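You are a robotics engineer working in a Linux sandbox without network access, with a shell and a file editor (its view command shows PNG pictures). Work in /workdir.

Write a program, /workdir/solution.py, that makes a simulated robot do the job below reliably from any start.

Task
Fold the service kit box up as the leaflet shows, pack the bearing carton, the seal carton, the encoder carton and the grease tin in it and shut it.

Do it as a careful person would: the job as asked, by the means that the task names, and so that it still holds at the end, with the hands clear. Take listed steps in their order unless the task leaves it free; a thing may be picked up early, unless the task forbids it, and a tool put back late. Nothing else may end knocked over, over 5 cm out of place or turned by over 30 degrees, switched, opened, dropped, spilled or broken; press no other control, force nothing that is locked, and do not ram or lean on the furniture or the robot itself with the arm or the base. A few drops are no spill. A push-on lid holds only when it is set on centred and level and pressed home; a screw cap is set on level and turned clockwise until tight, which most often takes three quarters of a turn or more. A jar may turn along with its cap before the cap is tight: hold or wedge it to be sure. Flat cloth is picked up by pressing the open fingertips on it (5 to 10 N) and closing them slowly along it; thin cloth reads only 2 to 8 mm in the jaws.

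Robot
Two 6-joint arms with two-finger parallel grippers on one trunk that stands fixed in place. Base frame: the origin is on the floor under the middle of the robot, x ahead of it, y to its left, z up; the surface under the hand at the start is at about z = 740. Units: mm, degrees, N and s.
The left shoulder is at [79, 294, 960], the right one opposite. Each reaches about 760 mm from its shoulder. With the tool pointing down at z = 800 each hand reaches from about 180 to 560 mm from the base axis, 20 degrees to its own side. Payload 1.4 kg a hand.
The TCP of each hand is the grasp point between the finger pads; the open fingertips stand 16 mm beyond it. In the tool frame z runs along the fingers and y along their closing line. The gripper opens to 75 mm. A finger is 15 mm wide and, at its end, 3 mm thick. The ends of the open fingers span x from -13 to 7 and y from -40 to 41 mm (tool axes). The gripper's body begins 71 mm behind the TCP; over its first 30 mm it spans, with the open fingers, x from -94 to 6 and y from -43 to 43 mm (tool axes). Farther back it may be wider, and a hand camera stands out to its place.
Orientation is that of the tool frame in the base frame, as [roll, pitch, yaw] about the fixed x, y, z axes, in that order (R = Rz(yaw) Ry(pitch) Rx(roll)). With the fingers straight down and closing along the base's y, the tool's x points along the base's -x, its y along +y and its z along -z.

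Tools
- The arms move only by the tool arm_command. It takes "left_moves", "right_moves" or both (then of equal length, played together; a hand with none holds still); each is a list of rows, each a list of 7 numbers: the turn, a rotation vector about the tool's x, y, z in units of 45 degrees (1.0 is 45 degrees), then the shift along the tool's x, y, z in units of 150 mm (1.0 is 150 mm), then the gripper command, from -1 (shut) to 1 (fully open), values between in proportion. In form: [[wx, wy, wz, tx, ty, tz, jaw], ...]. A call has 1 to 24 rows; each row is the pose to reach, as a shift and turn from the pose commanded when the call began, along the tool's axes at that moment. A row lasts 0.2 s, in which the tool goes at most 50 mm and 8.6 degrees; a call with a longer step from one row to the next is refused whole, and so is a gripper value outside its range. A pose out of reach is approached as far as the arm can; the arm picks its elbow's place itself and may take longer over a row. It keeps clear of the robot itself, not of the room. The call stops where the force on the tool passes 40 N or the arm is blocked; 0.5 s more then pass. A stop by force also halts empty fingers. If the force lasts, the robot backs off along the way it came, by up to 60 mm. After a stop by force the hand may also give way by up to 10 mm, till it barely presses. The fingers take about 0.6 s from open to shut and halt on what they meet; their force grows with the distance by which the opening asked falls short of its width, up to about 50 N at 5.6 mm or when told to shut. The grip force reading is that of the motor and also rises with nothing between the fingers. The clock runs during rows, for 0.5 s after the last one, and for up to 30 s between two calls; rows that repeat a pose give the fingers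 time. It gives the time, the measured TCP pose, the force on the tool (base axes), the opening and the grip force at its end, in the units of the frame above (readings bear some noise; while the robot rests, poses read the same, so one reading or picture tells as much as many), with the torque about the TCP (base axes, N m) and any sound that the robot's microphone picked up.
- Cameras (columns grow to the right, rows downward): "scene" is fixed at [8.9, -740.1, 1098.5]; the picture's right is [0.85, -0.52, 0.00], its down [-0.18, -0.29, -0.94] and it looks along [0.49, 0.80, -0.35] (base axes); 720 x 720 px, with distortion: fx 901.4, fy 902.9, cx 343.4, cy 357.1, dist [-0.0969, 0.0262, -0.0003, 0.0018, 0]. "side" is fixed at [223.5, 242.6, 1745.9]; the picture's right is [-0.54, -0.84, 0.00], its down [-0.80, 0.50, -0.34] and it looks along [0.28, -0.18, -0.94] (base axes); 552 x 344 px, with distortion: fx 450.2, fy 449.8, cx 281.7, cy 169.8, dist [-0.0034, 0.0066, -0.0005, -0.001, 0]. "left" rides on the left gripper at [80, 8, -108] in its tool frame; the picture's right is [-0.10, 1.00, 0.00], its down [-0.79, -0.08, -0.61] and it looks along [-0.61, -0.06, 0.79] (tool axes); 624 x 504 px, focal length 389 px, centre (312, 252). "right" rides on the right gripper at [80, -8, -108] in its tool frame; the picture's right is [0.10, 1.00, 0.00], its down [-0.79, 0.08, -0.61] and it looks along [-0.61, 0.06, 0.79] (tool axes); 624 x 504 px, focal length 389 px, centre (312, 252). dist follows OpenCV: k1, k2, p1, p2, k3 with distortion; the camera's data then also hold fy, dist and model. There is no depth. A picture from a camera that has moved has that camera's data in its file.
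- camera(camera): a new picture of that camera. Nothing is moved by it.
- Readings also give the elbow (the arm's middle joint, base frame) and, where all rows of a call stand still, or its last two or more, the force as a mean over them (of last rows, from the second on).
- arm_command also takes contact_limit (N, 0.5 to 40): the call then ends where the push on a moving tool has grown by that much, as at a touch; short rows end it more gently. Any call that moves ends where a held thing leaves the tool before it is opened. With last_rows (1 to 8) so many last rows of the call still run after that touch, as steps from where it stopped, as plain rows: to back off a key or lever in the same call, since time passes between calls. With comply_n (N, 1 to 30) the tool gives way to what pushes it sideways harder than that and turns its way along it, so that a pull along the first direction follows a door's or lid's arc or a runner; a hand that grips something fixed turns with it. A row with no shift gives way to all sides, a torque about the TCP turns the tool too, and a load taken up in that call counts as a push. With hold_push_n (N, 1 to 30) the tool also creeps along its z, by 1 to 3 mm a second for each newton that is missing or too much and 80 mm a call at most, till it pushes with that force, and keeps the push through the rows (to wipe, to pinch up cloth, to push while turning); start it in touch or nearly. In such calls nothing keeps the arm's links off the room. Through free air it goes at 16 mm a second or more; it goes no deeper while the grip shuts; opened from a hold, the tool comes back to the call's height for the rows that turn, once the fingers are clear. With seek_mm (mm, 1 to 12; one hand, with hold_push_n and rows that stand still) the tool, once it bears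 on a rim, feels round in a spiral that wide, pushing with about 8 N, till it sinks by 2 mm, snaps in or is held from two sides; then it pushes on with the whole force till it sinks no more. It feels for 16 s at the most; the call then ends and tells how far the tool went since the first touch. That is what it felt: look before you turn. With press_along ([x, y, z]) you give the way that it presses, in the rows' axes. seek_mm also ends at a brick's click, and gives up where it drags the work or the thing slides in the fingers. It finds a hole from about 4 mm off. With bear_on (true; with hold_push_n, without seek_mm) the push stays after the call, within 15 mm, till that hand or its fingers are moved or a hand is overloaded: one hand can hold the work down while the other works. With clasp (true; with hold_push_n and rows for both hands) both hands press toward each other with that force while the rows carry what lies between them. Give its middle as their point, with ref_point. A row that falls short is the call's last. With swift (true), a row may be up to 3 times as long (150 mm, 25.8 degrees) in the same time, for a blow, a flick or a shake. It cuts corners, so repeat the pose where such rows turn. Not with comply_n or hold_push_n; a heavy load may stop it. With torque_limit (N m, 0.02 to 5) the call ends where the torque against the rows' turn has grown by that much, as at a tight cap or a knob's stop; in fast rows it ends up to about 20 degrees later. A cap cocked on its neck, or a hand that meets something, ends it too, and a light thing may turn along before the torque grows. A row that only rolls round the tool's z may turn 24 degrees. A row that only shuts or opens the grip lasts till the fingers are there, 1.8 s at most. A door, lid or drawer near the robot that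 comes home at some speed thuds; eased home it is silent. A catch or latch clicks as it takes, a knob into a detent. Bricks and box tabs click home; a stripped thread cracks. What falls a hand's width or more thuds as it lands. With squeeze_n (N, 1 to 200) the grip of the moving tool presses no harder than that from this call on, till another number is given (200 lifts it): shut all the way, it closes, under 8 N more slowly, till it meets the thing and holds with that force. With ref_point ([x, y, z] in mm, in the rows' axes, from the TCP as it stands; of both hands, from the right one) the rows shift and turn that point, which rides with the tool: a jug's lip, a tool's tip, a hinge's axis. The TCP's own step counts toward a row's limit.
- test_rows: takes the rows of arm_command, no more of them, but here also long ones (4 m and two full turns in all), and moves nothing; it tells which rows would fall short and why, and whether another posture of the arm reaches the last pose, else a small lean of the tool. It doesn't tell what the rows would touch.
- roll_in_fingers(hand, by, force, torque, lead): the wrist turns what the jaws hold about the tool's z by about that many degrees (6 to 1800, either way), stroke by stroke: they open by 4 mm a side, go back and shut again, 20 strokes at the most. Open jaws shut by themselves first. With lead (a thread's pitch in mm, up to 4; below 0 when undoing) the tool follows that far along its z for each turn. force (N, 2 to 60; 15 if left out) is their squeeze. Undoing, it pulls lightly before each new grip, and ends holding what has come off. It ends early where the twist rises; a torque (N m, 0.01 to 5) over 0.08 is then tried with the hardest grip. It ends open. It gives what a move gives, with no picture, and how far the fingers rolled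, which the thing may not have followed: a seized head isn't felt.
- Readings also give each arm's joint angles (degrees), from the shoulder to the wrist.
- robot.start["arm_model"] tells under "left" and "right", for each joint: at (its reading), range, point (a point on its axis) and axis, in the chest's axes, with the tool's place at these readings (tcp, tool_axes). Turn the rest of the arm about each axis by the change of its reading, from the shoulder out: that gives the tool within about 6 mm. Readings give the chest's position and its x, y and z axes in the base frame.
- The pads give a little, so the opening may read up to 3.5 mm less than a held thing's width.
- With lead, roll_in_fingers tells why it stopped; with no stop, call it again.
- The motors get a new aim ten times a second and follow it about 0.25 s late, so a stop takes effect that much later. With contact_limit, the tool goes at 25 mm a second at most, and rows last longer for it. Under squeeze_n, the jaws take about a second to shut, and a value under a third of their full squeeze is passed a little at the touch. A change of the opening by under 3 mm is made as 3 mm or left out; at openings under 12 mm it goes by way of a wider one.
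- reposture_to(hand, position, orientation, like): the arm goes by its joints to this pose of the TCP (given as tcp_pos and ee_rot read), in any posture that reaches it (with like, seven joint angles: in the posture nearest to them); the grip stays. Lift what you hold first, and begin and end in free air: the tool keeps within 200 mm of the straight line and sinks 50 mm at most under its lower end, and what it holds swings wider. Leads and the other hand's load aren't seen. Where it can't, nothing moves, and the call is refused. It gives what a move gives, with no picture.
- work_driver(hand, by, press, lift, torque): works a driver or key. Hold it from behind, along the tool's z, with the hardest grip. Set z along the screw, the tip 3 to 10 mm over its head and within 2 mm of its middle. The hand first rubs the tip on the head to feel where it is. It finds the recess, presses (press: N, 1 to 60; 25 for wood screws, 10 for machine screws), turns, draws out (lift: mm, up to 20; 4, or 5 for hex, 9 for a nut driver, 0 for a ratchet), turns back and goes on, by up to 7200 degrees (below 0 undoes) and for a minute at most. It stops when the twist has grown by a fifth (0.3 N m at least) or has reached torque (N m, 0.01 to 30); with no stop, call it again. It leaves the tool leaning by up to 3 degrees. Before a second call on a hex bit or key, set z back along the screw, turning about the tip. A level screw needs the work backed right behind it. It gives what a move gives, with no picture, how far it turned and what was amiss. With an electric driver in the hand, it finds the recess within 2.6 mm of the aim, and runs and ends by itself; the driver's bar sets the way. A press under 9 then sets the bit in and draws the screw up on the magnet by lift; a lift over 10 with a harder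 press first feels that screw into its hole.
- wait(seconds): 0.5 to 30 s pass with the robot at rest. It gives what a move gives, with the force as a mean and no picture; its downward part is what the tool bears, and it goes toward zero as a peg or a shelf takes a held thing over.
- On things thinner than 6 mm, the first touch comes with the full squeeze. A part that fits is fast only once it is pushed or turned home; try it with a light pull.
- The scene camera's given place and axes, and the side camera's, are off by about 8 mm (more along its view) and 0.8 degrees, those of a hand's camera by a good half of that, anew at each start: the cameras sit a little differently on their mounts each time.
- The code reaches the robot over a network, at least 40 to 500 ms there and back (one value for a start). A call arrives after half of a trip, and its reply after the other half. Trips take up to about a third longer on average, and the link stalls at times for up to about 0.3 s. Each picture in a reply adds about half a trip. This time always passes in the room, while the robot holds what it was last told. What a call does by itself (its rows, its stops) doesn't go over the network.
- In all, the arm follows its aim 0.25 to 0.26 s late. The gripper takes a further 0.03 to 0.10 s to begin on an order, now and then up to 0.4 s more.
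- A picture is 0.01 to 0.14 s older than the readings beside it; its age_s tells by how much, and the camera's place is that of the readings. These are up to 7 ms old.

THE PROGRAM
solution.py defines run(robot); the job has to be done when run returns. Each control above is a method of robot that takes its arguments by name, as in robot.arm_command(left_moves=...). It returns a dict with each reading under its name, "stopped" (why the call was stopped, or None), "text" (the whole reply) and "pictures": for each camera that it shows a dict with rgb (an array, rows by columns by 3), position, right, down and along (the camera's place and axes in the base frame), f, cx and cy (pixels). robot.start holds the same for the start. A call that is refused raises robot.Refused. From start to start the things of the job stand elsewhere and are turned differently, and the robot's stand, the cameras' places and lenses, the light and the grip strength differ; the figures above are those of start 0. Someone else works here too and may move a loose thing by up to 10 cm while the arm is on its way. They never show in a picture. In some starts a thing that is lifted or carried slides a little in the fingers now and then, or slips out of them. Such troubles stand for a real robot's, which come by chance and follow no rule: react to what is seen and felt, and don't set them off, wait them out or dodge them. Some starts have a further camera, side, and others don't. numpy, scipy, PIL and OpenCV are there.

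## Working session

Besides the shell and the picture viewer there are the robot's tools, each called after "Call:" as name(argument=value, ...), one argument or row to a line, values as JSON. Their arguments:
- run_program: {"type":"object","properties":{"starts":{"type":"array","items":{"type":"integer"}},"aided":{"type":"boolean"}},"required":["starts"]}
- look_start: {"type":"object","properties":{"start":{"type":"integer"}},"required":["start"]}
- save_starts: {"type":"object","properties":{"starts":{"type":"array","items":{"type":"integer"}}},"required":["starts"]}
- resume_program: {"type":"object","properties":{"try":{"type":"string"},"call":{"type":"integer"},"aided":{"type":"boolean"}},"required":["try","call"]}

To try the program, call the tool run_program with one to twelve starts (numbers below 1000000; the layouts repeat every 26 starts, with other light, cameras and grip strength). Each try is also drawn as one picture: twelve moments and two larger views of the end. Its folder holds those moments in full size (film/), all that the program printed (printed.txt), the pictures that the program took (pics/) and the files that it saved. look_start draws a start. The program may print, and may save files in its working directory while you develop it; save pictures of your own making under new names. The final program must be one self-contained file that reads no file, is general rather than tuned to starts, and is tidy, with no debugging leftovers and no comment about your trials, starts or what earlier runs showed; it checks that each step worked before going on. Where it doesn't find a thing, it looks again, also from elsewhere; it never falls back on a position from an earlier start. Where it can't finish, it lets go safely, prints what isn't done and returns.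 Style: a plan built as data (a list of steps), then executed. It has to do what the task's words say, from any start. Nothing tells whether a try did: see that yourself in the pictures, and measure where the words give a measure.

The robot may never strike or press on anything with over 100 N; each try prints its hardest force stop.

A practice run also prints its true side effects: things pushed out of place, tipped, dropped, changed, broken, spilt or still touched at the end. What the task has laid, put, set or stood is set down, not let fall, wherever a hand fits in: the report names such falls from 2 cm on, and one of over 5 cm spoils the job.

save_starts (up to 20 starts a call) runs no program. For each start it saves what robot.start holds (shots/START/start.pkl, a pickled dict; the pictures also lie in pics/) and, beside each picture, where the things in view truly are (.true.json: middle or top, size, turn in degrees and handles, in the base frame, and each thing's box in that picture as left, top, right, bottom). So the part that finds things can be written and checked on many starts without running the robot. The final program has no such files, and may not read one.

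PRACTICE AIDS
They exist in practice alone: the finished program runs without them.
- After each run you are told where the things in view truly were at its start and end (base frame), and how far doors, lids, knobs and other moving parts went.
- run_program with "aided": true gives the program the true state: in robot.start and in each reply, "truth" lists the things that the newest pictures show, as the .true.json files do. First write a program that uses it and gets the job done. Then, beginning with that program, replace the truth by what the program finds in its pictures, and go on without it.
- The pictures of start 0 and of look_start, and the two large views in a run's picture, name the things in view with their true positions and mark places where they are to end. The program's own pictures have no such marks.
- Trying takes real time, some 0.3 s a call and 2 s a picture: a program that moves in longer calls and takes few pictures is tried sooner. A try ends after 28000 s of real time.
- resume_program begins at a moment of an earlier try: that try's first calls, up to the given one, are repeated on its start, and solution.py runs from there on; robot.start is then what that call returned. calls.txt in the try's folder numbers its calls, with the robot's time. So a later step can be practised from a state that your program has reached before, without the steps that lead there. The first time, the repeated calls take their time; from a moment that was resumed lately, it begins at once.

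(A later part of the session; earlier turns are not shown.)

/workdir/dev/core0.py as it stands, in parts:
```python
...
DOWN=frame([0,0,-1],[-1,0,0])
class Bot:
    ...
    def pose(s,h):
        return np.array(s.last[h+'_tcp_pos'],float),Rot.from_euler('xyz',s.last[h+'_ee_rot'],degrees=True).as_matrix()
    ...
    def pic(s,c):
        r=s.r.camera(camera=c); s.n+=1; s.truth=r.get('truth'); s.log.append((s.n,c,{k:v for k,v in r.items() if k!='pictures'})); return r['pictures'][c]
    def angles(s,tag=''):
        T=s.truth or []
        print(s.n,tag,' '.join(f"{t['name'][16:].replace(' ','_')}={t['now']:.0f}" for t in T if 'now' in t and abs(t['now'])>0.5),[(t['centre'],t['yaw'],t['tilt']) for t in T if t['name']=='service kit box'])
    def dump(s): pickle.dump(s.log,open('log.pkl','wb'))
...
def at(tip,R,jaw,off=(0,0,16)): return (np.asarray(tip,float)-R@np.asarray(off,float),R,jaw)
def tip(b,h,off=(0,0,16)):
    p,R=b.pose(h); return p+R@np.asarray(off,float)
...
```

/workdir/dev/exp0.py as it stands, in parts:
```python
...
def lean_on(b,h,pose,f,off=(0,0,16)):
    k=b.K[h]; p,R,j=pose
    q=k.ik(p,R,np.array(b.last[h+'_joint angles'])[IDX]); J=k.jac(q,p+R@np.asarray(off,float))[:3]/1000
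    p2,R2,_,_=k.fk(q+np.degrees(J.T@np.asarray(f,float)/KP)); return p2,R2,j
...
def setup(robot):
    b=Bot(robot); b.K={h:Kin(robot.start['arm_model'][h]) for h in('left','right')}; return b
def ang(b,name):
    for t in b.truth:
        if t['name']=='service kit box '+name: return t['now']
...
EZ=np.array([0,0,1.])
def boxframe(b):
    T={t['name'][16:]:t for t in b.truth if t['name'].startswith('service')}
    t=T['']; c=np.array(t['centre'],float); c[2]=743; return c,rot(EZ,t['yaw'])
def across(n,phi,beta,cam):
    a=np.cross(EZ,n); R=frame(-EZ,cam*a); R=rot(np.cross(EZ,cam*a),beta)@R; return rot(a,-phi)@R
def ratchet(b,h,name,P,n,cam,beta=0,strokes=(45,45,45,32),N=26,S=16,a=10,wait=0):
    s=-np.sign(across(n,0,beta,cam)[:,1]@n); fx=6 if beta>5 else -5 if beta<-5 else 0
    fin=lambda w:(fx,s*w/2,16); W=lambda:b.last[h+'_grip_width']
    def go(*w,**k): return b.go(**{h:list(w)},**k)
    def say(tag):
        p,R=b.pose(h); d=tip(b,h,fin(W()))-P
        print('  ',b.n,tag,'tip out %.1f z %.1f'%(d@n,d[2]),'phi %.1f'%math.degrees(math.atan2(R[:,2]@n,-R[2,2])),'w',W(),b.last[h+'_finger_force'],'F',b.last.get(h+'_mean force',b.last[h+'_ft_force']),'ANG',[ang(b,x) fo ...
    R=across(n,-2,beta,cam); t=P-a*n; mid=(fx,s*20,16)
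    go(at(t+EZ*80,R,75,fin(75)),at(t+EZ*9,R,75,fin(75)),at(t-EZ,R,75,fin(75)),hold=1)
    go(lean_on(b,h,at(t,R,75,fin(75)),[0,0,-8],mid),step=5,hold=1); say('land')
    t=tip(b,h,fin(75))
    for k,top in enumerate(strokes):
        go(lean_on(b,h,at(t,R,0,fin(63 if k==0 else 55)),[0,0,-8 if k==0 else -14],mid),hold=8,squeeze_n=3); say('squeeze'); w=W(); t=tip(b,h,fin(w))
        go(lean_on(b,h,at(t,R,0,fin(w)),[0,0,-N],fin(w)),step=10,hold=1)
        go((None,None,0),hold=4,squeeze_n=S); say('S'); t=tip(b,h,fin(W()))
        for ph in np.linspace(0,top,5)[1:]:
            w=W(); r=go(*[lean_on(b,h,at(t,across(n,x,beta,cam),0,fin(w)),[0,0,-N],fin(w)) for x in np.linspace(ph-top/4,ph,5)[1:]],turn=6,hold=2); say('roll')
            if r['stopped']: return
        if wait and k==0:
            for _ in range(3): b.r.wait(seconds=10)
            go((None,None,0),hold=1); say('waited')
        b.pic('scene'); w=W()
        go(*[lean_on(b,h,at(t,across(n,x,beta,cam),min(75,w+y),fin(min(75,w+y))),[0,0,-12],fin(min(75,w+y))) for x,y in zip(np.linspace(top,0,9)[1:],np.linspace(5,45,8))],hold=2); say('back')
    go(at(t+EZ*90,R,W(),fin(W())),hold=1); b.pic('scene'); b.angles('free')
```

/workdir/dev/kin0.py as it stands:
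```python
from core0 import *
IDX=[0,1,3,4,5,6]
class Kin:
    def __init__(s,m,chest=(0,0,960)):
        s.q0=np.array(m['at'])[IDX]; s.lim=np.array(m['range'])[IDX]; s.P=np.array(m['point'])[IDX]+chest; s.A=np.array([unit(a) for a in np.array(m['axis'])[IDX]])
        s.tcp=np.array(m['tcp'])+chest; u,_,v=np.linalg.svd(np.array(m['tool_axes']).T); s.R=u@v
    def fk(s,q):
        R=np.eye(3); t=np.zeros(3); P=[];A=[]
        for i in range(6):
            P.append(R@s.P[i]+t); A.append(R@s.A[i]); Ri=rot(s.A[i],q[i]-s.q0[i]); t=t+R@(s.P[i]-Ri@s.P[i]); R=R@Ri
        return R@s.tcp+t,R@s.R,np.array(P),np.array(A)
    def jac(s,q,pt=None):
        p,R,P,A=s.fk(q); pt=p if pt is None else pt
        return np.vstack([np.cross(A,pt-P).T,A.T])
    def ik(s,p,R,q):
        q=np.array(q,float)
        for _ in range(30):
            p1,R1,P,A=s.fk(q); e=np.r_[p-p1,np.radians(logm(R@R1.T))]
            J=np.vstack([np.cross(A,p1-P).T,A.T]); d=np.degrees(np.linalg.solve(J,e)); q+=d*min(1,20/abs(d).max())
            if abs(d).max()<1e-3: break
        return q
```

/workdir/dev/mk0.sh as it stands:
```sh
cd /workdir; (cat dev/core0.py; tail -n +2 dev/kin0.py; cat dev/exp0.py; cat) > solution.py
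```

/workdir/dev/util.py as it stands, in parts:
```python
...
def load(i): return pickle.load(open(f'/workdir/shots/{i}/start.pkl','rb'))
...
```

```bash
cd /workdir; python3 - <<'E'
s=open('dev/exp0.py').read()
s=s[:s.index('def ratchet')]+'''
def ratchet(b,h,name,P,n,cam,beta=0,strokes=((45,22,24),(45,14,18),(45,12,18),(32,10,18)),a=8,wait=0):
    s=-np.sign(across(n,0,beta,cam)[:,1]@n); fx=6 if beta>5 else -5 if beta<-5 else 0
    fin=lambda w:(fx,s*w/2,16); W=lambda:b.last[h+'_grip_width']; out=[]
    def go(*w,**k): return b.go(**{h:list(w)},**k)
    def say(tag):
        p,R=b.pose(h); d=tip(b,h,fin(W()))-P
        out.append('%s o%.0f z%.0f ph%.0f w%.1f S%.0f N%.0f A%s'%(tag,d@n,d[2],math.degrees(math.atan2(R[:,2]@n,-R[2,2])),W(),b.last[h+'_finger_force'],b.last[h+'_ft_force'][2],'/'.join('%.0f'%ang(b,x) for x in name)))
    def flush(): print(b.n,' | '.join(out)); out.clear()
    R=across(n,-2,beta,cam); t=P-a*n; mid=(fx,s*20,16)
    go(at(t+EZ*80,R,75,fin(75)),at(t+EZ*9,R,75,fin(75)),at(t-EZ,R,75,fin(75)),hold=1)
    go(lean_on(b,h,at(t,R,75,fin(75)),[0,0,-8],mid),step=5,hold=1)
    t=tip(b,h,fin(75))
    for k,(top,N,S) in enumerate(strokes):
        go(lean_on(b,h,at(t,R,0,fin(63 if k==0 else 50)),[0,0,-8],mid),hold=8,squeeze_n=4); w=W(); t=tip(b,h,fin(w)); say('sq')
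        go(lean_on(b,h,at(t,R,0,fin(w)),[0,0,-N],fin(w)),step=10,hold=1)
        go((None,None,0),hold=4,squeeze_n=S); say('S'); t=tip(b,h,fin(W()))
        for ph in np.linspace(0,top,4)[1:]:
            w=W(); r=go(*[lean_on(b,h,at(t,across(n,x,beta,cam),0,fin(w)),[0,0,-N],fin(w)) for x in np.linspace(ph-top/3,ph,5)[1:]],turn=6,hold=2); say('')
            if r['stopped'] or (k==0 and W()<30): flush(); return
        if wait and k==0:
            for _ in range(3): b.r.wait(seconds=10)
            go((None,None,0),hold=1); say('waited')
        b.pic('scene'); w=W()
        go(*[lean_on(b,h,at(t,across(n,x,beta,cam),min(72,w+y),fin(min(72,w+y))),[0,0,-8],fin(min(72,w+y))) for x,y in zip(np.linspace(top,0,9)[1:],np.linspace(8,45,8))],hold=2); say('back'); flush()
    go(at(t+EZ*90,R,W(),fin(W())),hold=1); b.pic('scene'); b.angles('free')
'''
open('dev/exp0.py','w').write(s)
E
bash dev/mk0.sh <<E
def run(robot):
    b=setup(robot)
    b.go(left=[([350,330,950],DOWN,75)])
    c,B=boxframe(b)
    ratchet(b,'right',['left side'],c+B@[-91.5,-10,0],-B[:,0],1,wait=1)
    b.r.wait(seconds=30); b.pic('scene'); b.angles('later')
    b.dump()
E
```

```text
(no output)
```

Call:
run_program(
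  starts=[17],
  aided=true,
)

```text
start 17: the program ran to its end; ended at 131 s after 43 calls; force stops 0; side effects: none; picture: runs/019_start17/film.png
truly, at the start (base frame, mm): service kit box middle [391.0, -77.0, 741.0], turned 0.0 degrees; bearing carton middle [302.0, -438.0, 748.0], turned 109.0 degrees; service kit box inside top [391.0, -75.0, 743.0], turned 0.0 degrees; seal carton middle [438.0, -441.0, 748.0], turned -105.0 degrees; encoder carton middle [551.0, 367.0, 749.0], turned 67.0 degrees; grease tin middle [265.0, 311.0, 749.0], turned 45.0 degrees; service kit box left back ear middle [273.0, 31.0, 741.0], turned to 0.0 degrees (shut 90.0, open 0.0); service kit box left lid wing middle [284.0, 138.0, 741.0], turned to 0.0 degrees (shut 90.0, open 0.0); service kit box back wall middle [391.0, 31.0, 741.0], turned to -0.0 degrees (shut 90.0, open 0.0); service kit box left side middle [272.0, -76.0, 741.0], turned to 0.0 degrees (shut 90.0, open 0.0); service kit box lid middle [391.0, 134.0, 741.0], turned to 0.0 degrees (shut 90.0, open 0.0); service kit box left front ear middle [272.0, -184.0, 741.0], turned to -0.0 degrees (shut 90.0, open 0.0); service kit box front wall middle [390.0, -185.0, 741.0], turned to -0.0 degrees (shut 90.0, open 0.0); service kit box wall top middle [390.0, -215.0, 741.0], turned to -0.0 degrees (shut 90.0, open 0.0); service kit box inner wall middle [390.0, -244.0, 741.0], turned to -0.0 degrees (shut 90.0, open 0.0); service kit box lid flap middle [391.0, 233.0, 741.0], turned to 0.0 degrees (shut 90.0, open 0.0)
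truly, at the end (base frame, mm): service kit box middle [365.0, -78.0, 742.0], turned -1.0 degrees; bearing carton middle [302.0, -438.0, 748.0], turned 109.0 degrees; service kit box inside top [365.0, -77.0, 743.0], turned -1.0 degrees; seal carton middle [438.0, -441.0, 748.0], turned -105.0 degrees; encoder carton middle [551.0, 367.0, 749.0], turned 67.0 degrees; grease tin middle [265.0, 311.0, 749.0], turned 45.0 degrees; service kit box left side middle [262.0, -77.0, 766.0], turned to 65.3 degrees (shut 90.0, open 0.0); service kit box left front ear middle [261.0, -184.0, 766.0], turned to 0.0 degrees (shut 90.0, open 0.0); service kit box left back ear middle [264.0, 31.0, 766.0], turned to 0.0 degrees (shut 90.0, open 0.0); service kit box front wall middle [364.0, -187.0, 742.0], turned to 0.2 degrees (shut 90.0, open 0.0); service kit box back wall middle [366.0, 30.0, 742.0], turned to -0.0 degrees (shut 90.0, open 0.0); service kit box wall top middle [363.0, -216.0, 742.0], turned to 0.0 degrees (shut 90.0, open 0.0); service kit box inner wall middle [363.0, -246.0, 742.0], turned to 0.0 degrees (shut 90.0, open 0.0); service kit box lid flap middle [369.0, 231.0, 742.0], turned to 0.0 degrees (shut 90.0, open 0.0); service kit box left lid wing middle [260.0, 138.0, 742.0], turned to 0.0 degrees (shut 90.0, open 0.0); service kit box right side middle [483.0, -80.0, 742.0], turned to 0.4 degrees (shut 90.0, open 0.0)
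truly, parts that move: service kit box left back ear turns from 90 (shut) to 0 (open) degrees: 0 at the start, 0 to 0.1 on the way, 0 at the end; service kit box left lid wing turns from 90 (shut) to 0 (open) degrees: 0 at the start, 0 to 0 on the way, 0 at the end; service kit box back wall turns from 90 (shut) to 0 (open) degrees: -0 at the start, -0 to 0.1 on the way, -0 at the end; service kit box left side turns from 90 (shut) to 0 (open) degrees: 0 at the start, 0 to 121.7 on the way, 65.3 at the end; service kit box lid turns from 90 (shut) to 0 (open) degrees: 0 at the start, 0 to 0 on the way, 0 at the end; service kit box left front ear turns from 90 (shut) to 0 (open) degrees: -0 at the start, -0 to -0 on the way, 0 at the end; service kit box front wall turns from 90 (shut) to 0 (open) degrees: -0 at the start, -0 to 0.3 on the way, 0.2 at the end; service kit box wall top turns from 90 (shut) to 0 (open) degrees: -0 at the start, -0 to -0 on the way, 0 at the end
12 sq o-1 z0 ph-2 w54.7 S4 N8 A-0 | S o5 z-1 ph-1 w49.9 S20 N22 A0 |  o4 z1 ph14 w49.6 S22 N20 A15 |  o5 z4 ph30 w47.7 S21 N20 A31 |  o3 z6 ph45 w47.7 S21 N21 A46 | waited o4 z7 ph45 w46.7 S22 N20 A46 | back o5 z1 ph0 w71.0 S0 N8 A21
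20 sq o11 z2 ph-2 w43.8 S8 N8 A22 | S o13 z2 ph-2 w42.9 S14 N13 A22 |  o11 z5 ph14 w42.2 S14 N14 A38 |  o10 z7 ph29 w42.2 S15 N13 A53 |  o10 z14 ph44 w36.5 S14 N16 A71 | back o7 z0 ph-1 w71.0 S0 N6 A34
28 sq o15 z1 ph-3 w39.7 S5 N6 A37 | S o16 z0 ph-3 w22.4 S4 N9 A60 |  o18 z2 ph13 w2.6 S23 N10 A100 |  o17 z3 ph30 w2.6 S24 N13 A115 |  o11 z5 ph43 w7.7 S20 N13 A122 | back o11 z0 ph-0 w52.5 S0 N9 A66
36 sq o21 z0 ph-4 w21.1 S1 N5 A64 | S o24 z1 ph-4 w2.6 S19 N8 A84 |  o23 z1 ph9 w2.6 S19 N10 A96 |  o23 z3 ph20 w2.6 S20 N10 A106 |  o19 z4 ph30 w3.8 S18 N12 A114 | back o19 z1 ph-0 w48.6 S1 N7 A66
38 free left_side=65 [([365.0, -78.0, 742.0], -1.0, 0)]
39 later left_side=65 [([365.0, -78.0, 742.0], -1.0, 0)]
```

```bash
cd /workdir; python3 - <<E
import sys; sys.path.insert(0,'dev')
from util import *
from kin0 import *
np.set_printoptions(precision=2,suppress=True,linewidth=150)
s=load(17); print([k for k in s if k not in('pictures','arm_model','text')])
for h in('left','right'):
    k=Kin(s['arm_model'][h],s['chest position']); p,R,P,A=k.fk(np.array([0,0,90,90,90,0.])); print(h,p,'\n',R,'\n',np.hstack([P,A]),k.lim.tolist())
print([(load(i)['chest position'],load(i)['chest axes'][0]) for i in range(0,26,5)])
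E
```

```text
['stopped', 'time', 'left_tcp_pos', 'left_ee_rot', 'left_ft_force', 'left_wrist_torque', 'left_grip_width', 'left_finger_force', 'left_joint angles', 'left_elbow', 'right_tcp_pos', 'right_ee_rot', 'right_ft_force', 'right_wrist_torque', 'right_grip_width', 'right_finger_force', 'right_joint angles', 'right_elbow', 'chest position', 'chest axes']
left [ 281.04  300.06 1043.68] 
 [[-1.  0.  0.]
 [ 0.  1.  0.]
 [-0.  0. -1.]] 
 [[  60.    300.    919.1     0.      0.     -1.  ]
 [  80.01  299.97  960.     -0.      1.      0.  ]
 [  80.01  299.99 1224.05   -0.      1.      0.  ]
 [ 324.96  299.95 1284.01   -0.      1.      0.  ]
 [ 364.49  300.03 1209.96    1.      0.      0.  ]
 [ 325.    300.01 1174.7    -0.     -0.      1.  ]] [[-148.0, 173.0], [-88.0, 118.0], [2.0, 175.0], [-88.0, 88.0], [2.0, 178.0], [-118.0, 118.0]]
right [ 280.98 -299.98 1043.73] 
 [[-1.  0.  0.]
 [ 0.  1.  0.]
 [-0.  0. -1.]] 
 [[  60.   -300.    919.1     0.      0.      1.  ]
 [  80.   -300.    960.      0.      1.      0.  ]
 [  80.02 -300.01 1223.99    0.      1.     -0.  ]
 [ 325.   -300.   1283.97    0.      1.      0.  ]
 [ 364.54 -299.97 1210.01   -1.      0.     -0.  ]
 [ 324.98 -300.   1174.67    0.      0.     -1.  ]] [[-148.0, 173.0], [-88.0, 118.0], [2.0, 175.0], [-88.0, 88.0], [2.0, 178.0], [-118.0, 118.0]]
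[([0.0, 0.1, 959.9], [1.0, -0.0002, 0.0]), ([-0.0, 0.0, 959.9], [1.0, -0.0002, 0.0]), ([-0.2, -0.1, 960.2], [1.0, -0.0002, 0.0]), ([0.1, -0.1, 960.0], [1.0, 0.0, 0.0]), ([-0.1, -0.2, 960.0], [1.0, -0.0002, 0.0]), ([0.1, 0.1, 960.0], [1.0, -0.0002, 0.0])]
```

```bash
cd /workdir; cat > dev/p1_math.py <<'E'
import math
from dataclasses import dataclass, field, replace

import cv2
import numpy as np
from scipy.spatial.transform import Rotation

EX, EY, EZ = np.eye(3)
HANDS = ("left", "right")


# ---------------------------------------------------------------- geometry

def vec(*values):
    return np.array(values, float)


def unit(v):
    return np.asarray(v, float) / np.linalg.norm(v)


def sind(a):
    return np.sin(np.radians(a))


def cosd(a):
    return np.cos(np.radians(a))


def rot(axis, degrees):
    """Rotation matrix about a unit axis; an array of angles gives a stack."""
    x, y, z = axis
    k = np.array([[0, -z, y], [z, 0, -x], [-y, x, 0.0]])
    a = np.radians(degrees)[..., None, None]
    return np.eye(3) + np.sin(a) * k + (1 - np.cos(a)) * (k @ k)


def turn_of(matrix):
    return np.degrees(Rotation.from_matrix(matrix).as_rotvec())


def turned_by(turn):
    return Rotation.from_rotvec(np.radians(turn)).as_matrix()


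def wrap(degrees):
    return (degrees + 180.0) % 360.0 - 180.0


def heading(v):
    return math.degrees(math.atan2(v[1], v[0]))


def apply(matrices, vectors):
    return np.einsum("...ij,...j->...i", matrices, vectors)


def tool_axes(facing, lean=0.0, roll=0.0):
    """Fingers down with the camera side toward the heading `facing`. The hand's body
    then leans toward the camera side by `lean`, and to the left of it by `roll`."""
    return rot(EZ, facing) @ rot(EX, -roll) @ rot(EY, lean) @ np.diag([1.0, -1.0, -1.0])


# -------------------------------------------------------------- kinematics

ARM_BASE = {"left": vec(60, 300, 960), "right": vec(60, -300, 960)}
SHOULDER_OFFSET, UPPER_ARM, WRIST_LINK = 20.0, 264.0, 74.0
FOREARM = vec(245, 0, 60)
WRIST_IN_TOOL = vec(-44, 0, -166.3)
TOOL_AT_REST = np.diag([-1.0, 1.0, -1.0])
JOINT_LOW = vec(-145, -88, 24, -88, -88, -118)
JOINT_HIGH = vec(145, 118, 175, 88, 88, 118)
JOINT_STIFFNESS = vec(80, 80, 80, 20, 10, 10)  # N m / rad


def chain(hand, q):
    """Places and axes of the six joints, and the pose of the TCP."""
    q = np.asarray(q, float)
    r1 = rot(EZ, q[..., 0])
    r2 = r1 @ rot(EY, q[..., 1])
    r3 = r2 @ rot(EY, q[..., 2] - 90)
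    r4 = r3 @ rot(EY, q[..., 3] - 90)
    r5 = r4 @ rot(EX, -q[..., 4])
    axes = r5 @ rot(EZ, -q[..., 5]) @ TOOL_AT_REST
    shoulder = ARM_BASE[hand] + SHOULDER_OFFSET * r1[..., 0]
    elbow = shoulder + UPPER_ARM * r2[..., 2]
    knuckle = elbow + r3 @ FOREARM
    wrist = knuckle - WRIST_LINK * r4[..., 2]
    places = np.stack([ARM_BASE[hand] + 0 * wrist, shoulder, elbow, knuckle, wrist, wrist], -2)
    pitch = r1[..., 1]
    spins = np.stack([r1[..., 2], pitch, pitch, pitch, -r4[..., 0], -r5[..., 2]], -2)
    return places, spins, wrist - axes @ WRIST_IN_TOOL, axes


def forward(hand, q):
    return chain(hand, q)[2:]


def inverse(hand, tcp, axes):
    """Joint angles for a pose. Beyond reach the elbow angle runs on below its range."""
    w = tcp + axes @ WRIST_IN_TOOL - ARM_BASE[hand]
    q1 = np.degrees(np.arctan2(w[..., 1], w[..., 0]))
    m = rot(EZ, -q1) @ axes @ TOOL_AT_REST
    q5 = np.degrees(np.arcsin(np.clip(m[..., 1, 2], -1, 1)))
    pitch = np.degrees(np.arctan2(m[..., 0, 2], m[..., 2, 2]))
    q6 = np.degrees(np.arctan2(-m[..., 1, 0], m[..., 1, 1]))
    out = np.hypot(w[..., 0], w[..., 1]) - SHOULDER_OFFSET + WRIST_LINK * sind(pitch)
    up = w[..., 2] + WRIST_LINK * cosd(pitch)
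    fore, span = np.linalg.norm(FOREARM), np.hypot(out, up)
    cos_bend = (span ** 2 - UPPER_ARM ** 2 - fore ** 2) / (2 * UPPER_ARM * fore)
    bend = np.degrees(np.arccos(np.clip(cos_bend, -1, 1)))
    q2 = np.degrees(np.arctan2(out, up) - np.arctan2(fore * sind(bend), UPPER_ARM + fore * cosd(bend)))
    q3 = bend + heading(FOREARM[::2])
    q4 = wrap(pitch + 180 - q2 - q3)
    return np.stack([q1, q2, q3 - np.maximum(span - UPPER_ARM - fore, 0) / 3, q4, q5, q6], -1)


def joint_room(q):
    """Degrees left to the nearest end of a joint's range."""
    return np.minimum(q - JOINT_LOW, JOINT_HIGH - q).min(-1)


def joint_torques(hand, q, point, force, moment=(0, 0, 0)):
    places, spins = chain(hand, q)[:2]
    return np.cross(spins, point - places) @ force / 1000 + spins @ np.asarray(moment, float)
E
cat > dev/p2_robot.py <<'E'


# ------------------------------------------------------------------ motion

OPEN, TIP = 75.0, 16.0


class Trouble(Exception):
    """A step did not go as planned."""


@dataclass
class Goal:
    """A point of the tool, where it is to be, and the force it is to exert there."""
    point: np.ndarray
    axes: np.ndarray
    jaw: float
    offset: np.ndarray = field(default_factory=lambda: vec(0, 0, TIP))
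    force: np.ndarray = field(default_factory=lambda: np.zeros(3))
    moment: np.ndarray = field(default_factory=lambda: np.zeros(3))

    @property
    def tcp(self):
        return self.point - self.axes @ self.offset

    def shifted(self, by, **changes):
        return replace(self, point=self.point + by, **changes)

    def toward(self, other, share):
        mix = lambda a, b: a + (b - a) * share
        offset = mix(self.offset, other.offset)
        axes = self.axes @ turned_by(turn_of(self.axes.T @ other.axes) * share)
        return Goal(mix(self.point, other.point), axes, mix(self.jaw, other.jaw), offset,
                    mix(self.force, other.force), mix(self.moment, other.moment))


class Arm:
    """One arm: what it was last told, what it reads, and how far the readings are off."""

    def __init__(self, name, reply):
        self.name = name
        self.bias = np.zeros(6)
        self.shift = np.zeros(3)
        self.read(reply)
        self.commanded = (self.read_tcp, self.read_axes)
        self.jaw = min(self.width, OPEN)
        self.settle()

    def read(self, reply):
        get = lambda key: np.array(reply[f"{self.name}_{key}"], float)
        self.read_tcp = get("tcp_pos")
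        self.read_axes = Rotation.from_euler("xyz", get("ee_rot"), degrees=True).as_matrix()
        self.q = inverse(self.name, self.read_tcp, self.read_axes)
        self.width, self.grip = float(get("grip_width")), float(get("finger_force"))
        self.load = get("ft_force")

    def pose(self):
        tcp, axes = forward(self.name, self.q + self.bias)
        return tcp + self.shift, axes

    def at(self, offset=(0, 0, TIP)):
        tcp, axes = self.pose()
        return tcp + axes @ np.asarray(offset, float)

    def settle(self):
        """Take the commanded pose as the start of the next path."""
        tcp, axes = forward(self.name, inverse(self.name, *self.commanded) + self.bias)
        self.goal = Goal(tcp + self.shift + TIP * axes[:, 2], axes, self.jaw)

    def joints_for(self, goal):
        q = inverse(self.name, goal.tcp - self.shift, goal.axes)
        torques = joint_torques(self.name, q, goal.point - self.shift, goal.force, goal.moment)
        return q - self.bias + np.degrees(torques / JOINT_STIFFNESS)

    def exerted(self, offset=(0, 0, TIP)):
        """Force at a point of the tool that best explains how the arm trails its command."""
        torques = np.radians(inverse(self.name, *self.commanded) - self.q) * JOINT_STIFFNESS
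        places, spins, tcp, axes = chain(self.name, self.q)
        levers = np.cross(spins, tcp + axes @ np.asarray(offset, float) - places) / 1000
        trust = vec(1, 1, 1, 4, 4, 4)
        return np.linalg.lstsq(levers * trust[:, None], torques * trust, rcond=None)[0]


class Body:
    """Both arms and the cameras."""

    def __init__(self, robot):
        self.robot = robot
        self.reply = robot.start
        self.arms = {h: Arm(h, robot.start) for h in HANDS}
        self.sounds = []

    def picture(self, camera):
        return self.robot.camera(camera=camera)["pictures"][camera]

    def play(self, rows, **options):
        """Send rows of (joint angles, jaw) per hand. True if they all ran."""
        count = max(map(len, rows.values()))
        rows = {h: r + r[-1:] * (count - len(r)) for h, r in rows.items()}
        for first in range(0, count, 24):
            moves, last = {}, {}
            for h, r in rows.items():
                tcp0, axes0 = self.arms[h].commanded
                moves[f"{h}_moves"] = []
                for q, jaw in r[first:first + 24]:
                    tcp, axes = forward(h, np.clip(q, JOINT_LOW, JOINT_HIGH))
                    row = [*turn_of(axes0.T @ axes) / 45, *axes0.T @ (tcp - tcp0) / 150,
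                           np.clip(2 * jaw / OPEN - 1, -1, 1)]
                    moves[f"{h}_moves"].append([float(x) for x in row])
                    last[h] = (tcp, axes), jaw
            self.reply = reply = self.robot.arm_command(**moves, **options)
            self.sounds += [line for line in reply["text"].split("\n") if "sound" in line]
            short = [h for h in rows if f"{h} hand out of reach" in reply["text"]]
            for h, arm in self.arms.items():
                arm.read(reply)
                if h in rows:
                    arm.commanded, arm.jaw = last[h]
                    if reply["stopped"] or h in short:
                        arm.commanded = (arm.read_tcp, arm.read_axes)
                        arm.settle()
            if reply["stopped"] or short:
                return False
        return True

    def follow(self, paths, step=30.0, turn=6.0, hold=0, **options):
        """Move the hands through their goals together, on straight lines."""
        rows = {h: [] for h in paths}
        for k in range(max(map(len, paths.values()))):
            legs = {h: (self.arms[h].goal, p[min(k, len(p) - 1)]) for h, p in paths.items()}
            count = 1
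            for h, (a, b) in legs.items():
                (p0, r0), (p1, r1) = (forward(h, self.arms[h].joints_for(g)) for g in (a, b))
                count = max(count, math.ceil(np.linalg.norm(p1 - p0) / step),
                            math.ceil(np.linalg.norm(turn_of(r0.T @ r1)) / turn))
            for h, (a, b) in legs.items():
                a = replace(a, point=a.tcp + a.axes @ b.offset, offset=b.offset) if a.jaw == b.jaw else a
                goals = [a.toward(b, (i + 1) / count) for i in range(count)]
                rows[h] += [(self.arms[h].joints_for(g), g.jaw) for g in goals]
                self.arms[h].goal = b
        return self.play({h: r + r[-1:] * hold for h, r in rows.items()}, **options)

    def move(self, hand, *goals, **options):
        return self.follow({hand: goals}, **options)

    def swing(self, targets):
        """Move the hands to goals through free air, joint by joint."""
        ends = {h: (inverse(h, *self.arms[h].commanded), self.arms[h].joints_for(g)) for h, g in targets.items()}
        shares = np.linspace(0, 1, 41)[:, None]
        count = 1
        for h, (a, b) in ends.items():
            tcp, axes = forward(h, a + (b - a) * shares)
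            turns = turn_of(axes[:-1].transpose(0, 2, 1) @ axes[1:])
            count = max(count, math.ceil(40 * np.linalg.norm(np.diff(tcp, axis=0), axis=1).max() / 42),
                        math.ceil(40 * np.linalg.norm(turns, axis=1).max() / 7.8))
            self.arms[h].goal = targets[h]
        return self.play({h: [(a + (b - a) * (i + 1) / count, targets[h].jaw) for i in range(count)]
                          for h, (a, b) in ends.items()})
E
cat > dev/dbg.py <<'E'


# ---- development aids
import pickle, os, glob
class Spy:
    """Wraps the robot: counts calls, keeps the truth, logs."""
    def __init__(s, robot):
        s.r=robot; s.start=robot.start; s.Refused=robot.Refused; s.n=0; s.T={}; s.log=[]; s.take(robot.start); s.f=open('trace.txt','w')
    def take(s, r):
        for t in r.get('truth') or []: s.T[t['name'].replace('service kit box','').strip()]=t
    def __getattr__(s, name):
        def call(**kw):
            r=getattr(s.r,name)(**kw); s.n+=1; s.take(r)
            s.log.append((s.n,name,{k:v for k,v in r.items() if k!='pictures'},{c:{k:v for k,v in p.items() if k!='rgb'} for c,p in (r.get('pictures') or {}).items()}))
            for x in r['text'].split('\n'):
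                if 'reach' in x or 'sound' in x or x.startswith('stopped'): s.say('   !',x[:150])
            return r
        return call
    def say(s,*a):
        print(s.n,*a,file=s.f); s.f.flush()
    def ang(s,*names): return '/'.join('%.0f'%s.T[x]['now'] if x in s.T else '?' for x in names)
    def box(s):
        t=s.T['']; return vec(t['centre'][0],t['centre'][1],743),t['yaw']
    def angles(s):
        t=s.T['']; return ' '.join(f"{''.join(w[0] for w in k.split())}={v['now']:.0f}" for k,v in s.T.items() if 'now' in v and abs(v['now'])>1.5)+f" box {t['centre']} {t['yaw']} {t['tilt']}"
    def dump(s): pickle.dump(s.log,open('log.pkl','wb'))
def checkpoint(spy,b,extra=None):
    pickle.dump(({h:a.__dict__ for h,a in b.arms.items()} and {h:{k:(v.__dict__ if isinstance(v,Goal) else v) for k,v in a.__dict__.items()} for h,a in b.arms.items()},spy.T,extra),open(f'ck_{spy.n}.pkl','wb')); spy.say('CHECKPOINT',spy.n)
def restore(spy,b,run,n):
    A,T,extra=pickle.load(open(glob.glob(f'/workdir/runs/{run}_*')[0]+f'/ck_{n}.pkl','rb')); spy.T=T; spy.n=n
    for h,d in A.items():
        b.arms[h].__dict__.update(d); b.arms[h].goal=Goal(**d['goal'])
    return extra
E
cat > dev/x1.py <<'E'


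def moment(theta, length=163):
    return 0.015*length/163*min(theta, 0.38*theta+10.5)
class Hinge:
    def __init__(s,P,out,cam,lean=0):
        s.P=P; s.n=out; s.cam=cam; s.lean=lean
        s.facing=heading(out)+90*cam       # the inward side is to the left for cam=+1
    def axes(s,phi): return tool_axes(s.facing,s.lean,s.cam*phi)
    def inner(s,w): return vec(6 if s.lean>5 else -5 if s.lean<-5 else 0,-s.cam*w/2,TIP)
    def goal(s,t,phi,jaw,w,N=0,H=0): return Goal(t,s.axes(phi),jaw,s.inner(w),-N*EZ-H*s.n)
def state(spy,b,h,g,tag,*names):
    a=b.arms[h]; d=a.at(g.inner(a.width))-g.P; R=a.pose()[1]
    spy.say('%s o%.0f z%.0f ph%.0f w%.1f S%.0f F%s A%s'%(tag,d@g.n,d[2],math.degrees(math.atan2(R[:,2]@g.n,-R[2,2])),a.width,a.grip,a.load.round().astype(int).tolist(),spy.ang(*names)),spy.T['']['centre'],spy.T['']['yaw'])
def stroke(spy,b,h,g,t,top,N,S,names,w0):
    a=b.arms[h]
    b.move(h,g.goal(t,-2,0,w0,8),hold=8,squeeze_n=4); w=a.width; t=a.at(g.inner(w))
    b.move(h,g.goal(t,-2,0,w,N),step=10,hold=1)
    b.move(h,a.goal,hold=4,squeeze_n=S); w=a.width; t=a.at(g.inner(w)); state(spy,b,h,g,'S',*names)
    ok=b.move(h,g.goal(t,top,0,w,N),turn=3.5,hold=2); state(spy,b,h,g,'rolled',*names); w=a.width
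    return t,ok and w>25
def unroll(b,h,g,t,top,wide=70):
    w=b.arms[h].width
    b.move(h,*[g.goal(t,x,min(wide,w+y),min(wide,w+y),8) for x,y in zip(np.linspace(top,-2,9)[1:],np.linspace(8,70,8))],hold=1)
def raise_panel(spy,b,h,g,names,L=53,over=True,top=45):
    a=b.arms[h]; t=g.P-6*g.n
    b.swing({h:g.goal(t+80*EZ,-2,75,75)})
    b.move(h,g.goal(t+9*EZ,-2,75,75),g.goal(t-EZ,-2,75,75),hold=1)
    b.move(h,g.goal(t,-2,75,75,8),step=5,hold=1); t=a.at(g.inner(75))
    t,ok=stroke(spy,b,h,g,t,top,22,24,names,L+6)
    if not ok: raise Trouble('slipped')
    unroll(b,h,g,t,top)
    t,ok=stroke(spy,b,h,g,t,top,14,18,names,L-5); unroll(b,h,g,t,top); state(spy,b,h,g,'back',*names)
    b.move(h,*[g.goal(t,-2,w-2,w,14) for w in np.arange(L-8,2,-5)],g.goal(t,0,0,3,14),hold=2,squeeze_n=200); state(spy,b,h,g,'pinch',*names)
    t=a.at(g.inner(3))
    b.move(h,g.goal(t,top,0,3,10),turn=4,hold=2); state(spy,b,h,g,'rolled',*names)
    b.move(h,g.goal(t,5,0,3,6),turn=6); b.move(h,g.goal(t,0,40,40,3),hold=2); state(spy,b,h,g,'free',*names)
    b.move(h,g.goal(t+70*EZ,0,40,40))
    return t
def overfold(spy,b,h,g,names,d=52,top=45,wend=20):
    a=b.arms[h]; t=g.P-d*g.n
    b.move(h,g.goal(t+70*EZ,0,75,75),hold=1)
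    b.move(h,g.goal(t+9*EZ,2,75,75),g.goal(t,4,75,75,8),hold=1); t=a.at(g.inner(75)); state(spy,b,h,g,'land',*names)
    b.move(h,g.goal(t,top,75,75,20,3),turn=4,hold=1); state(spy,b,h,g,'rolled',*names)
    for w in np.linspace(75,wend,7)[1:]:
        ok=b.move(h,g.goal(t,top,w+4,w+4,26,5),g.goal(t,top,w,w,28,5),hold=2); state(spy,b,h,g,'close',*names)
        if not ok: break
    spy.camera(camera='scene')
    b.move(h,*[g.goal(t,top,w,w,10) for w in np.linspace(wend,75,6)[1:]],g.goal(t,4,75,75,4),g.goal(t+70*EZ,0,75,75),hold=1); state(spy,b,h,g,'up',*names)
def hinge_at(spy,u,v,out,cam,lean=0):
    c,yaw=spy.box(); B=rot(EZ,yaw); return Hinge(c+B@vec(u,v,0),B@vec(*out,0),cam,lean)
E
cat > dev/mk.sh <<'E'
cd /workdir; (cat dev/p1_math.py dev/p2_robot.py dev/dbg.py dev/x1.py; echo; echo "def job(spy,b):"; sed 's/^/    /'; cat <<F
def run(robot):
    spy=Spy(robot); b=Body(spy)
    try: job(spy,b)
    except Trouble as e: spy.say('TROUBLE',e)
    finally: spy.dump()
F
) > solution.py
E
python3 - <<E
import sys; sys.path.insert(0,'dev')
exec(open('dev/p1_math.py').read())
from util import load
s=load(17)
for h in HANDS:
    R=Rotation.from_euler('xyz',s[h+'_ee_rot'],degrees=True).as_matrix(); q=inverse(h,np.array(s[h+'_tcp_pos']),R); print(q.round(1),s[h+'_joint angles'],forward(h,q)[0],np.abs(forward(h,q)[1]-R).max())
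R=tool_axes(-90,0,20); print(R.round(2))
for name,u,cam in(('near',-91.5,1),('far',91.5,-1)):
  for lean in(0,15,30):
    for phi in (0,45,55):
        n=vec(np.sign(u),0,0); R=tool_axes(heading(n)+90*cam,lean,cam*phi); t=vec(391+u,-90,743); q=inverse('right',t-R@vec(0,-cam*(30 if phi==0 else 0),16),R); print(name,lean,phi,q.round(),joint_room(q).round())
E
```

```text
[-44.3  17.5  90.3  71.6   0.4 -44.2] [44.3, 17.5, 0.0, 90.4, 71.6, 89.7, 44.2] [268.1  52.7 953.3] 4.440892098500626e-16
[25.1  5.9 95.  79.3 -0.3 25.2] [25.2, 5.9, 0.0, 95.0, 79.2, 89.7, 25.2] [ 286.  -172.4  995.3] 3.3306690738754696e-16
[[ 0.   -0.94 -0.34]
 [-1.   -0.   -0.  ]
 [ 0.    0.34 -0.94]]
near 0 0 [ 50.  32. 120.  29.   0. -40.] 55.0
near 0 45 [ 35.  71.  60.  89. -24. -64.] -1.0
near 0 55 [ 33.  86.  37. 107. -27. -69.] -19.0
near 15 0 [ 44.  23. 132.  13. -11. -45.] 43.0
near 15 45 [ 29.  64.  73.  77. -34. -66.] 11.0
near 15 55 [ 28.  76.  57.  94. -37. -71.] -6.0
near 30 0 [ 37.  19. 143.  -2. -24. -49.] 32.0
near 30 45 [ 23.  59.  86.  67. -44. -67.] 21.0
near 30 55 [ 22.  70.  71.  82. -47. -72.] 6.0
far 0 0 [ 29.  72.  42.  66.   0. -61.] 18.0
far 0 45 [ 41.  46. 116. -19.  28. -59.] 59.0
far 0 55 [ 43.  50. 121. -37.  34. -62.] 51.0
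far 15 0 [ 24.  61.  62.  50. -14. -65.] 38.0
far 15 45 [ 35.  42. 127. -35.  11. -65.] 48.0
far 15 55 [ 37.  48. 132. -54.  16. -69.] 34.0
far 30 0 [ 19.  56.  74.  39. -28. -68.] 49.0
far 30 45 [ 28.  42. 133. -47.  -9. -70.] 41.0
far 30 55 [ 30.  49. 137. -66.  -5. -73.] 22.0
```

```bash
cd /workdir; bash dev/mk.sh <<E
b.swing({'left':Goal(vec(350,330,930),tool_axes(180),75)})
for u,cam,name in((-91.5,1,'left side'),(91.5,-1,'right side')):
    g=hinge_at(spy,u,-5,(np.sign(u),0),cam,15)
    raise_panel(spy,b,'right',g,[name]); spy.camera(camera='scene')
    g=hinge_at(spy,u,-5,(np.sign(u),0),cam,15)
    overfold(spy,b,'right',g,[name]); spy.camera(camera='scene'); checkpoint(spy,b)
E
```

```text
(no output)
```

Call:
run_program(
  starts=[17],
  aided=true,
)

```text
start 17: the program ran to its end; ended at 76 s after 39 calls; force stops 2, the hardest at 45 N; side effects: sk box is still touched; sk box right side is still touched; picture: runs/020_start17/film.png
truly, at the start (base frame, mm): service kit box middle [391.0, -77.0, 741.0], turned 0.0 degrees; bearing carton middle [302.0, -438.0, 748.0], turned 109.0 degrees; service kit box inside top [391.0, -75.0, 743.0], turned 0.0 degrees; seal carton middle [438.0, -441.0, 748.0], turned -105.0 degrees; encoder carton middle [551.0, 367.0, 749.0], turned 67.0 degrees; grease tin middle [265.0, 311.0, 749.0], turned 45.0 degrees; service kit box left back ear middle [273.0, 31.0, 741.0], turned to 0.0 degrees (shut 90.0, open 0.0); service kit box left lid wing middle [284.0, 138.0, 741.0], turned to 0.0 degrees (shut 90.0, open 0.0); service kit box back wall middle [391.0, 31.0, 741.0], turned to -0.0 degrees (shut 90.0, open 0.0); service kit box left side middle [272.0, -76.0, 741.0],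 turned to 0.0 degrees (shut 90.0, open 0.0); service kit box lid middle [391.0, 134.0, 741.0], turned to 0.0 degrees (shut 90.0, open 0.0); service kit box left front ear middle [272.0, -184.0, 741.0], turned to -0.0 degrees (shut 90.0, open 0.0); service kit box front wall middle [390.0, -185.0, 741.0], turned to -0.0 degrees (shut 90.0, open 0.0); service kit box wall top middle [390.0, -215.0, 741.0], turned to -0.0 degrees (shut 90.0, open 0.0); service kit box inner wall middle [390.0, -244.0, 741.0], turned to -0.0 degrees (shut 90.0, open 0.0); service kit box lid flap middle [391.0, 233.0, 741.0], turned to 0.0 degrees (shut 90.0, open 0.0)
truly, at the end (base frame, mm): service kit box middle [363.0, -78.0, 741.0], turned 0.0 degrees; bearing carton middle [302.0, -438.0, 748.0], turned 109.0 degrees; service kit box inside top [363.0, -76.0, 743.0], turned 0.0 degrees; seal carton middle [438.0, -441.0, 748.0], turned -105.0 degrees; encoder carton middle [551.0, 367.0, 749.0], turned 67.0 degrees; grease tin middle [265.0, 311.0, 749.0], turned 45.0 degrees; service kit box right side middle [481.0, -78.0, 742.0], turned to 0.1 degrees (shut 90.0, open 0.0); service kit box right front ear middle [481.0, -185.0, 742.0], turned to 0.3 degrees (shut 90.0, open 0.0); service kit box right back ear middle [480.0, 30.0, 742.0], turned to 0.4 degrees (shut 90.0, open 0.0); service kit box front wall middle [363.0, -186.0, 742.0], turned to 0.2 degrees (shut 90.0, open 0.0); service kit box back wall middle [362.0, 30.0, 742.0], turned to 0.0 degrees (shut 90.0, open 0.0); service kit box wall top middle [363.0, -216.0, 742.0], turned to -0.0 degrees (shut 90.0, open 0.0); service kit box inner wall middle [363.0, -245.0, 742.0], turned to -0.0 degrees (shut 90.0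, open 0.0); service kit box left side middle [251.0, -78.0, 759.0], turned to 39.8 degrees (shut 90.0, open 0.0); service kit box left front ear middle [251.0, -186.0, 759.0], turned to 0.0 degrees (shut 90.0, open 0.0); service kit box right lid wing middle [470.0, 137.0, 742.0], turned to 0.3 degrees (shut 90.0, open 0.0)
truly, parts that move: service kit box left back ear turns from 90 (shut) to 0 (open) degrees: 0 at the start, 0 to 0.1 on the way, 0.1 at the end; service kit box left lid wing turns from 90 (shut) to 0 (open) degrees: 0 at the start, 0 to 0.1 on the way, 0 at the end; service kit box back wall turns from 90 (shut) to 0 (open) degrees: -0 at the start, -0 to 0.5 on the way, 0 at the end; service kit box left side turns from 90 (shut) to 0 (open) degrees: 0 at the start, 0 to 130.5 on the way, 39.8 at the end; service kit box lid turns from 90 (shut) to 0 (open) degrees: 0 at the start, 0 to 0 on the way, 0 at the end; service kit box left front ear turns from 90 (shut) to 0 (open) degrees: -0 at the start, -0 to -0 on the way, 0 at the end; service kit box front wall turns from 90 (shut) to 0 (open) degrees: -0 at the start, -0 to 0.3 on the way, 0.2 at the end; service kit box wall top turns from 90 (shut) to 0 (open) degrees: -0 at the start, -0 to -0 on the way, -0 at the end
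```

```bash
cd /workdir; cat runs/020*/trace.txt
```

```text
7 S o6 z-3 ph-1 w46.4 S20 F[-2, -1, 22] A0 [389.0, -77.0, 741.0] 0.0
8 rolled o4 z5 ph45 w45.8 S22 F[0, 2, 20] A46 [389.0, -77.0, 741.0] 0.0
12 S o13 z-1 ph-2 w43.5 S15 F[0, -1, 14] A12 [384.0, -77.0, 742.0] -1.0
13 rolled o9 z8 ph44 w43.5 S15 F[1, 0, 14] A58 [384.0, -77.0, 741.0] -1.0
14 back o7 z-0 ph-3 w68.8 S0 F[4, -1, 8] A26 [384.0, -77.0, 741.0] -1.0
15    ! stopped in row 12 (right hand): the force on the tool passed its limit at 45 N (the readings are from after the stop); the commanded pose is now the m
15 pinch o20 z26 ph1 w2.6 S22 F[1, 0, 0] A89 [369.0, -79.0, 743.0] -2.0
16 rolled o10 z21 ph43 w2.6 S21 F[-2, 0, 12] A130 [364.0, -77.0, 741.0] 0.0
18 free o30 z16 ph2 w39.4 S0 F[2, 1, -1] A65 [362.0, -77.0, 742.0] 0.0
22 land o-40 z-2 ph6 w74.9 S0 F[-4, -3, 11] A65 [362.0, -77.0, 741.0] 0.0
23 rolled o-41 z2 ph45 w73.9 S0 F[-1, 1, 19] A67 [362.0, -77.0, 741.0] 0.0
24 close o-41 z2 ph45 w63.7 S0 F[-1, 2, 25] A67 [362.0, -77.0, 741.0] 0.0
25 close o-41 z2 ph46 w54.7 S0 F[-1, 3, 24] A67 [362.0, -77.0, 741.0] 0.0
26 close o-41 z2 ph46 w45.8 S0 F[2, 4, 24] A67 [362.0, -77.0, 741.0] 0.0
27 close o-41 z2 ph45 w37.4 S0 F[-1, 2, 26] A67 [362.0, -77.0, 741.0] 0.0
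28 close o-40 z2 ph46 w27.8 S0 F[1, 3, 25] A67 [362.0, -77.0, 741.0] 0.0
29 close o-41 z2 ph46 w17.9 S0 F[1, 2, 24] A67 [362.0, -77.0, 741.0] 0.0
31 up o-37 z64 ph1 w74.9 S0 F[2, 0, 0] A40 [362.0, -77.0, 741.0] 0.0
32 CHECKPOINT 32
38    ! stopped in row 5 (right hand): the force on the tool passed its limit at 40 N (the readings are from after the stop); the commanded pose is now the me
38 S o-2 z1 ph-1 w54.4 S0 F[2, 0, 1] A1 [361.0, -77.0, 741.0] 0.0
39 rolled o2 z-8 ph42 w0.0 S18 F[3, 0, 11] A0 [363.0, -78.0, 741.0] 0.0
39 TROUBLE slipped
```

```bash
cd /workdir; python3 - <<'E'
s=open('dev/x1.py').read()
s=s[:s.index('def stroke')]+'''def hinge_at(spy,u,v,out,cam,lean=0):
    c,yaw=spy.box(); B=rot(EZ,yaw); return Hinge(c+B@vec(u,v,0),B@vec(*out,0),cam,lean)
def stroke(spy,b,h,g,names,th,L=53,top=45,N=19,S=19,target=160,first=False):
    a=b.arms[h]; E=L*cosd(th); flat=th<8
    d=min(75-E-9,L); t=g.P-d*g.n; hi=(L*sind(th)+25)*EZ
    (b.swing({h:g.goal(t+hi+40*EZ,-1,75,75)}) if first else b.move(h,g.goal(t+hi,-1,75,75)))
    b.move(h,g.goal(t+hi,-1,75,75),g.goal(t+7*EZ,-1,75,75))
    if not flat and d<L: d+=8; t=g.P-d*g.n; b.move(h,g.goal(t+7*EZ-4*g.n,0,75,75),step=8)
    b.move(h,g.goal(t-EZ,-1 if flat else 1,75,75),g.goal(t,-1 if flat else 1,75,75,7),step=6,hold=1); t=a.at(g.inner(75))
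    p0=-1 if flat else 1
    # opening at which the panel has reached the target
    wend=max(0,d*sind(180-target)/sind(180-target+top)-2) if target>90+top else max(0,L*cosd(target-top)+d*cosd(top)-2)
    if d*sind(top)<22: wend=max(wend,d*cosd(top))
    b.move(h,g.goal(t,p0,wend,70,7),hold=5 if flat else 2,squeeze_n=4); w=a.width; t=a.at(g.inner(w))
    b.move(h,g.goal(t,p0,wend,w,N),step=10,hold=1,squeeze_n=11); state(spy,b,h,g,'N',*names)
    b.move(h,a.goal,hold=2,squeeze_n=S); w=a.width; t=a.at(g.inner(w)); state(spy,b,h,g,'S',*names)
    for ph in np.linspace(0,top,4)[1:]:
        w=a.width; ok=b.move(h,g.goal(t,ph,wend,max(wend,w-3),N,3),turn=3.5,hold=1); state(spy,b,h,g,'  roll',*names)
        if not ok: break
    if ok and not flat:
        for S2,N2 in((27,22),(36,26),(45,28)):
            if a.width<wend+3.5: break
            ok=b.move(h,g.goal(t,top,wend,max(wend,a.width-6),N2,4),hold=3,squeeze_n=S2); state(spy,b,h,g,'  close',*names)
            if not ok: break
    w=a.width
    b.move(h,*[g.goal(t,x,min(75,w+y),min(75,w+y),5) for x,y in zip(np.linspace(ph,1,9)[1:],np.linspace(10,90,8))],g.goal(t+8*EZ+8*g.n,0,75,75))
    b.move(h,g.goal(t+80*EZ+8*g.n,0,75,75)); spy.camera(camera='scene'); spy.say('free',spy.angles())
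def fold(spy,b,h,u,v,out,cam,lean,names,goal=84,**k):
    for i in range(6):
        th=sum(spy.T[x]['now'] for x in names) if names[0] in spy.T else 0
        if th>=goal: return
        stroke(spy,b,h,hinge_at(spy,u,v,out,cam,lean),names,th,first=i==0,**k)
'''
open('dev/x1.py','w').write(s)
E
bash dev/mk.sh <<E
b.swing({'left':Goal(vec(350,330,930),tool_axes(180),75)})
for u,cam,name in((-91.5,1,'left side'),(91.5,-1,'right side')):
    fold(spy,b,'right',u,-5,(np.sign(u),0),cam,15,[name]); checkpoint(spy,b)
E
```

```text
(no output)
```

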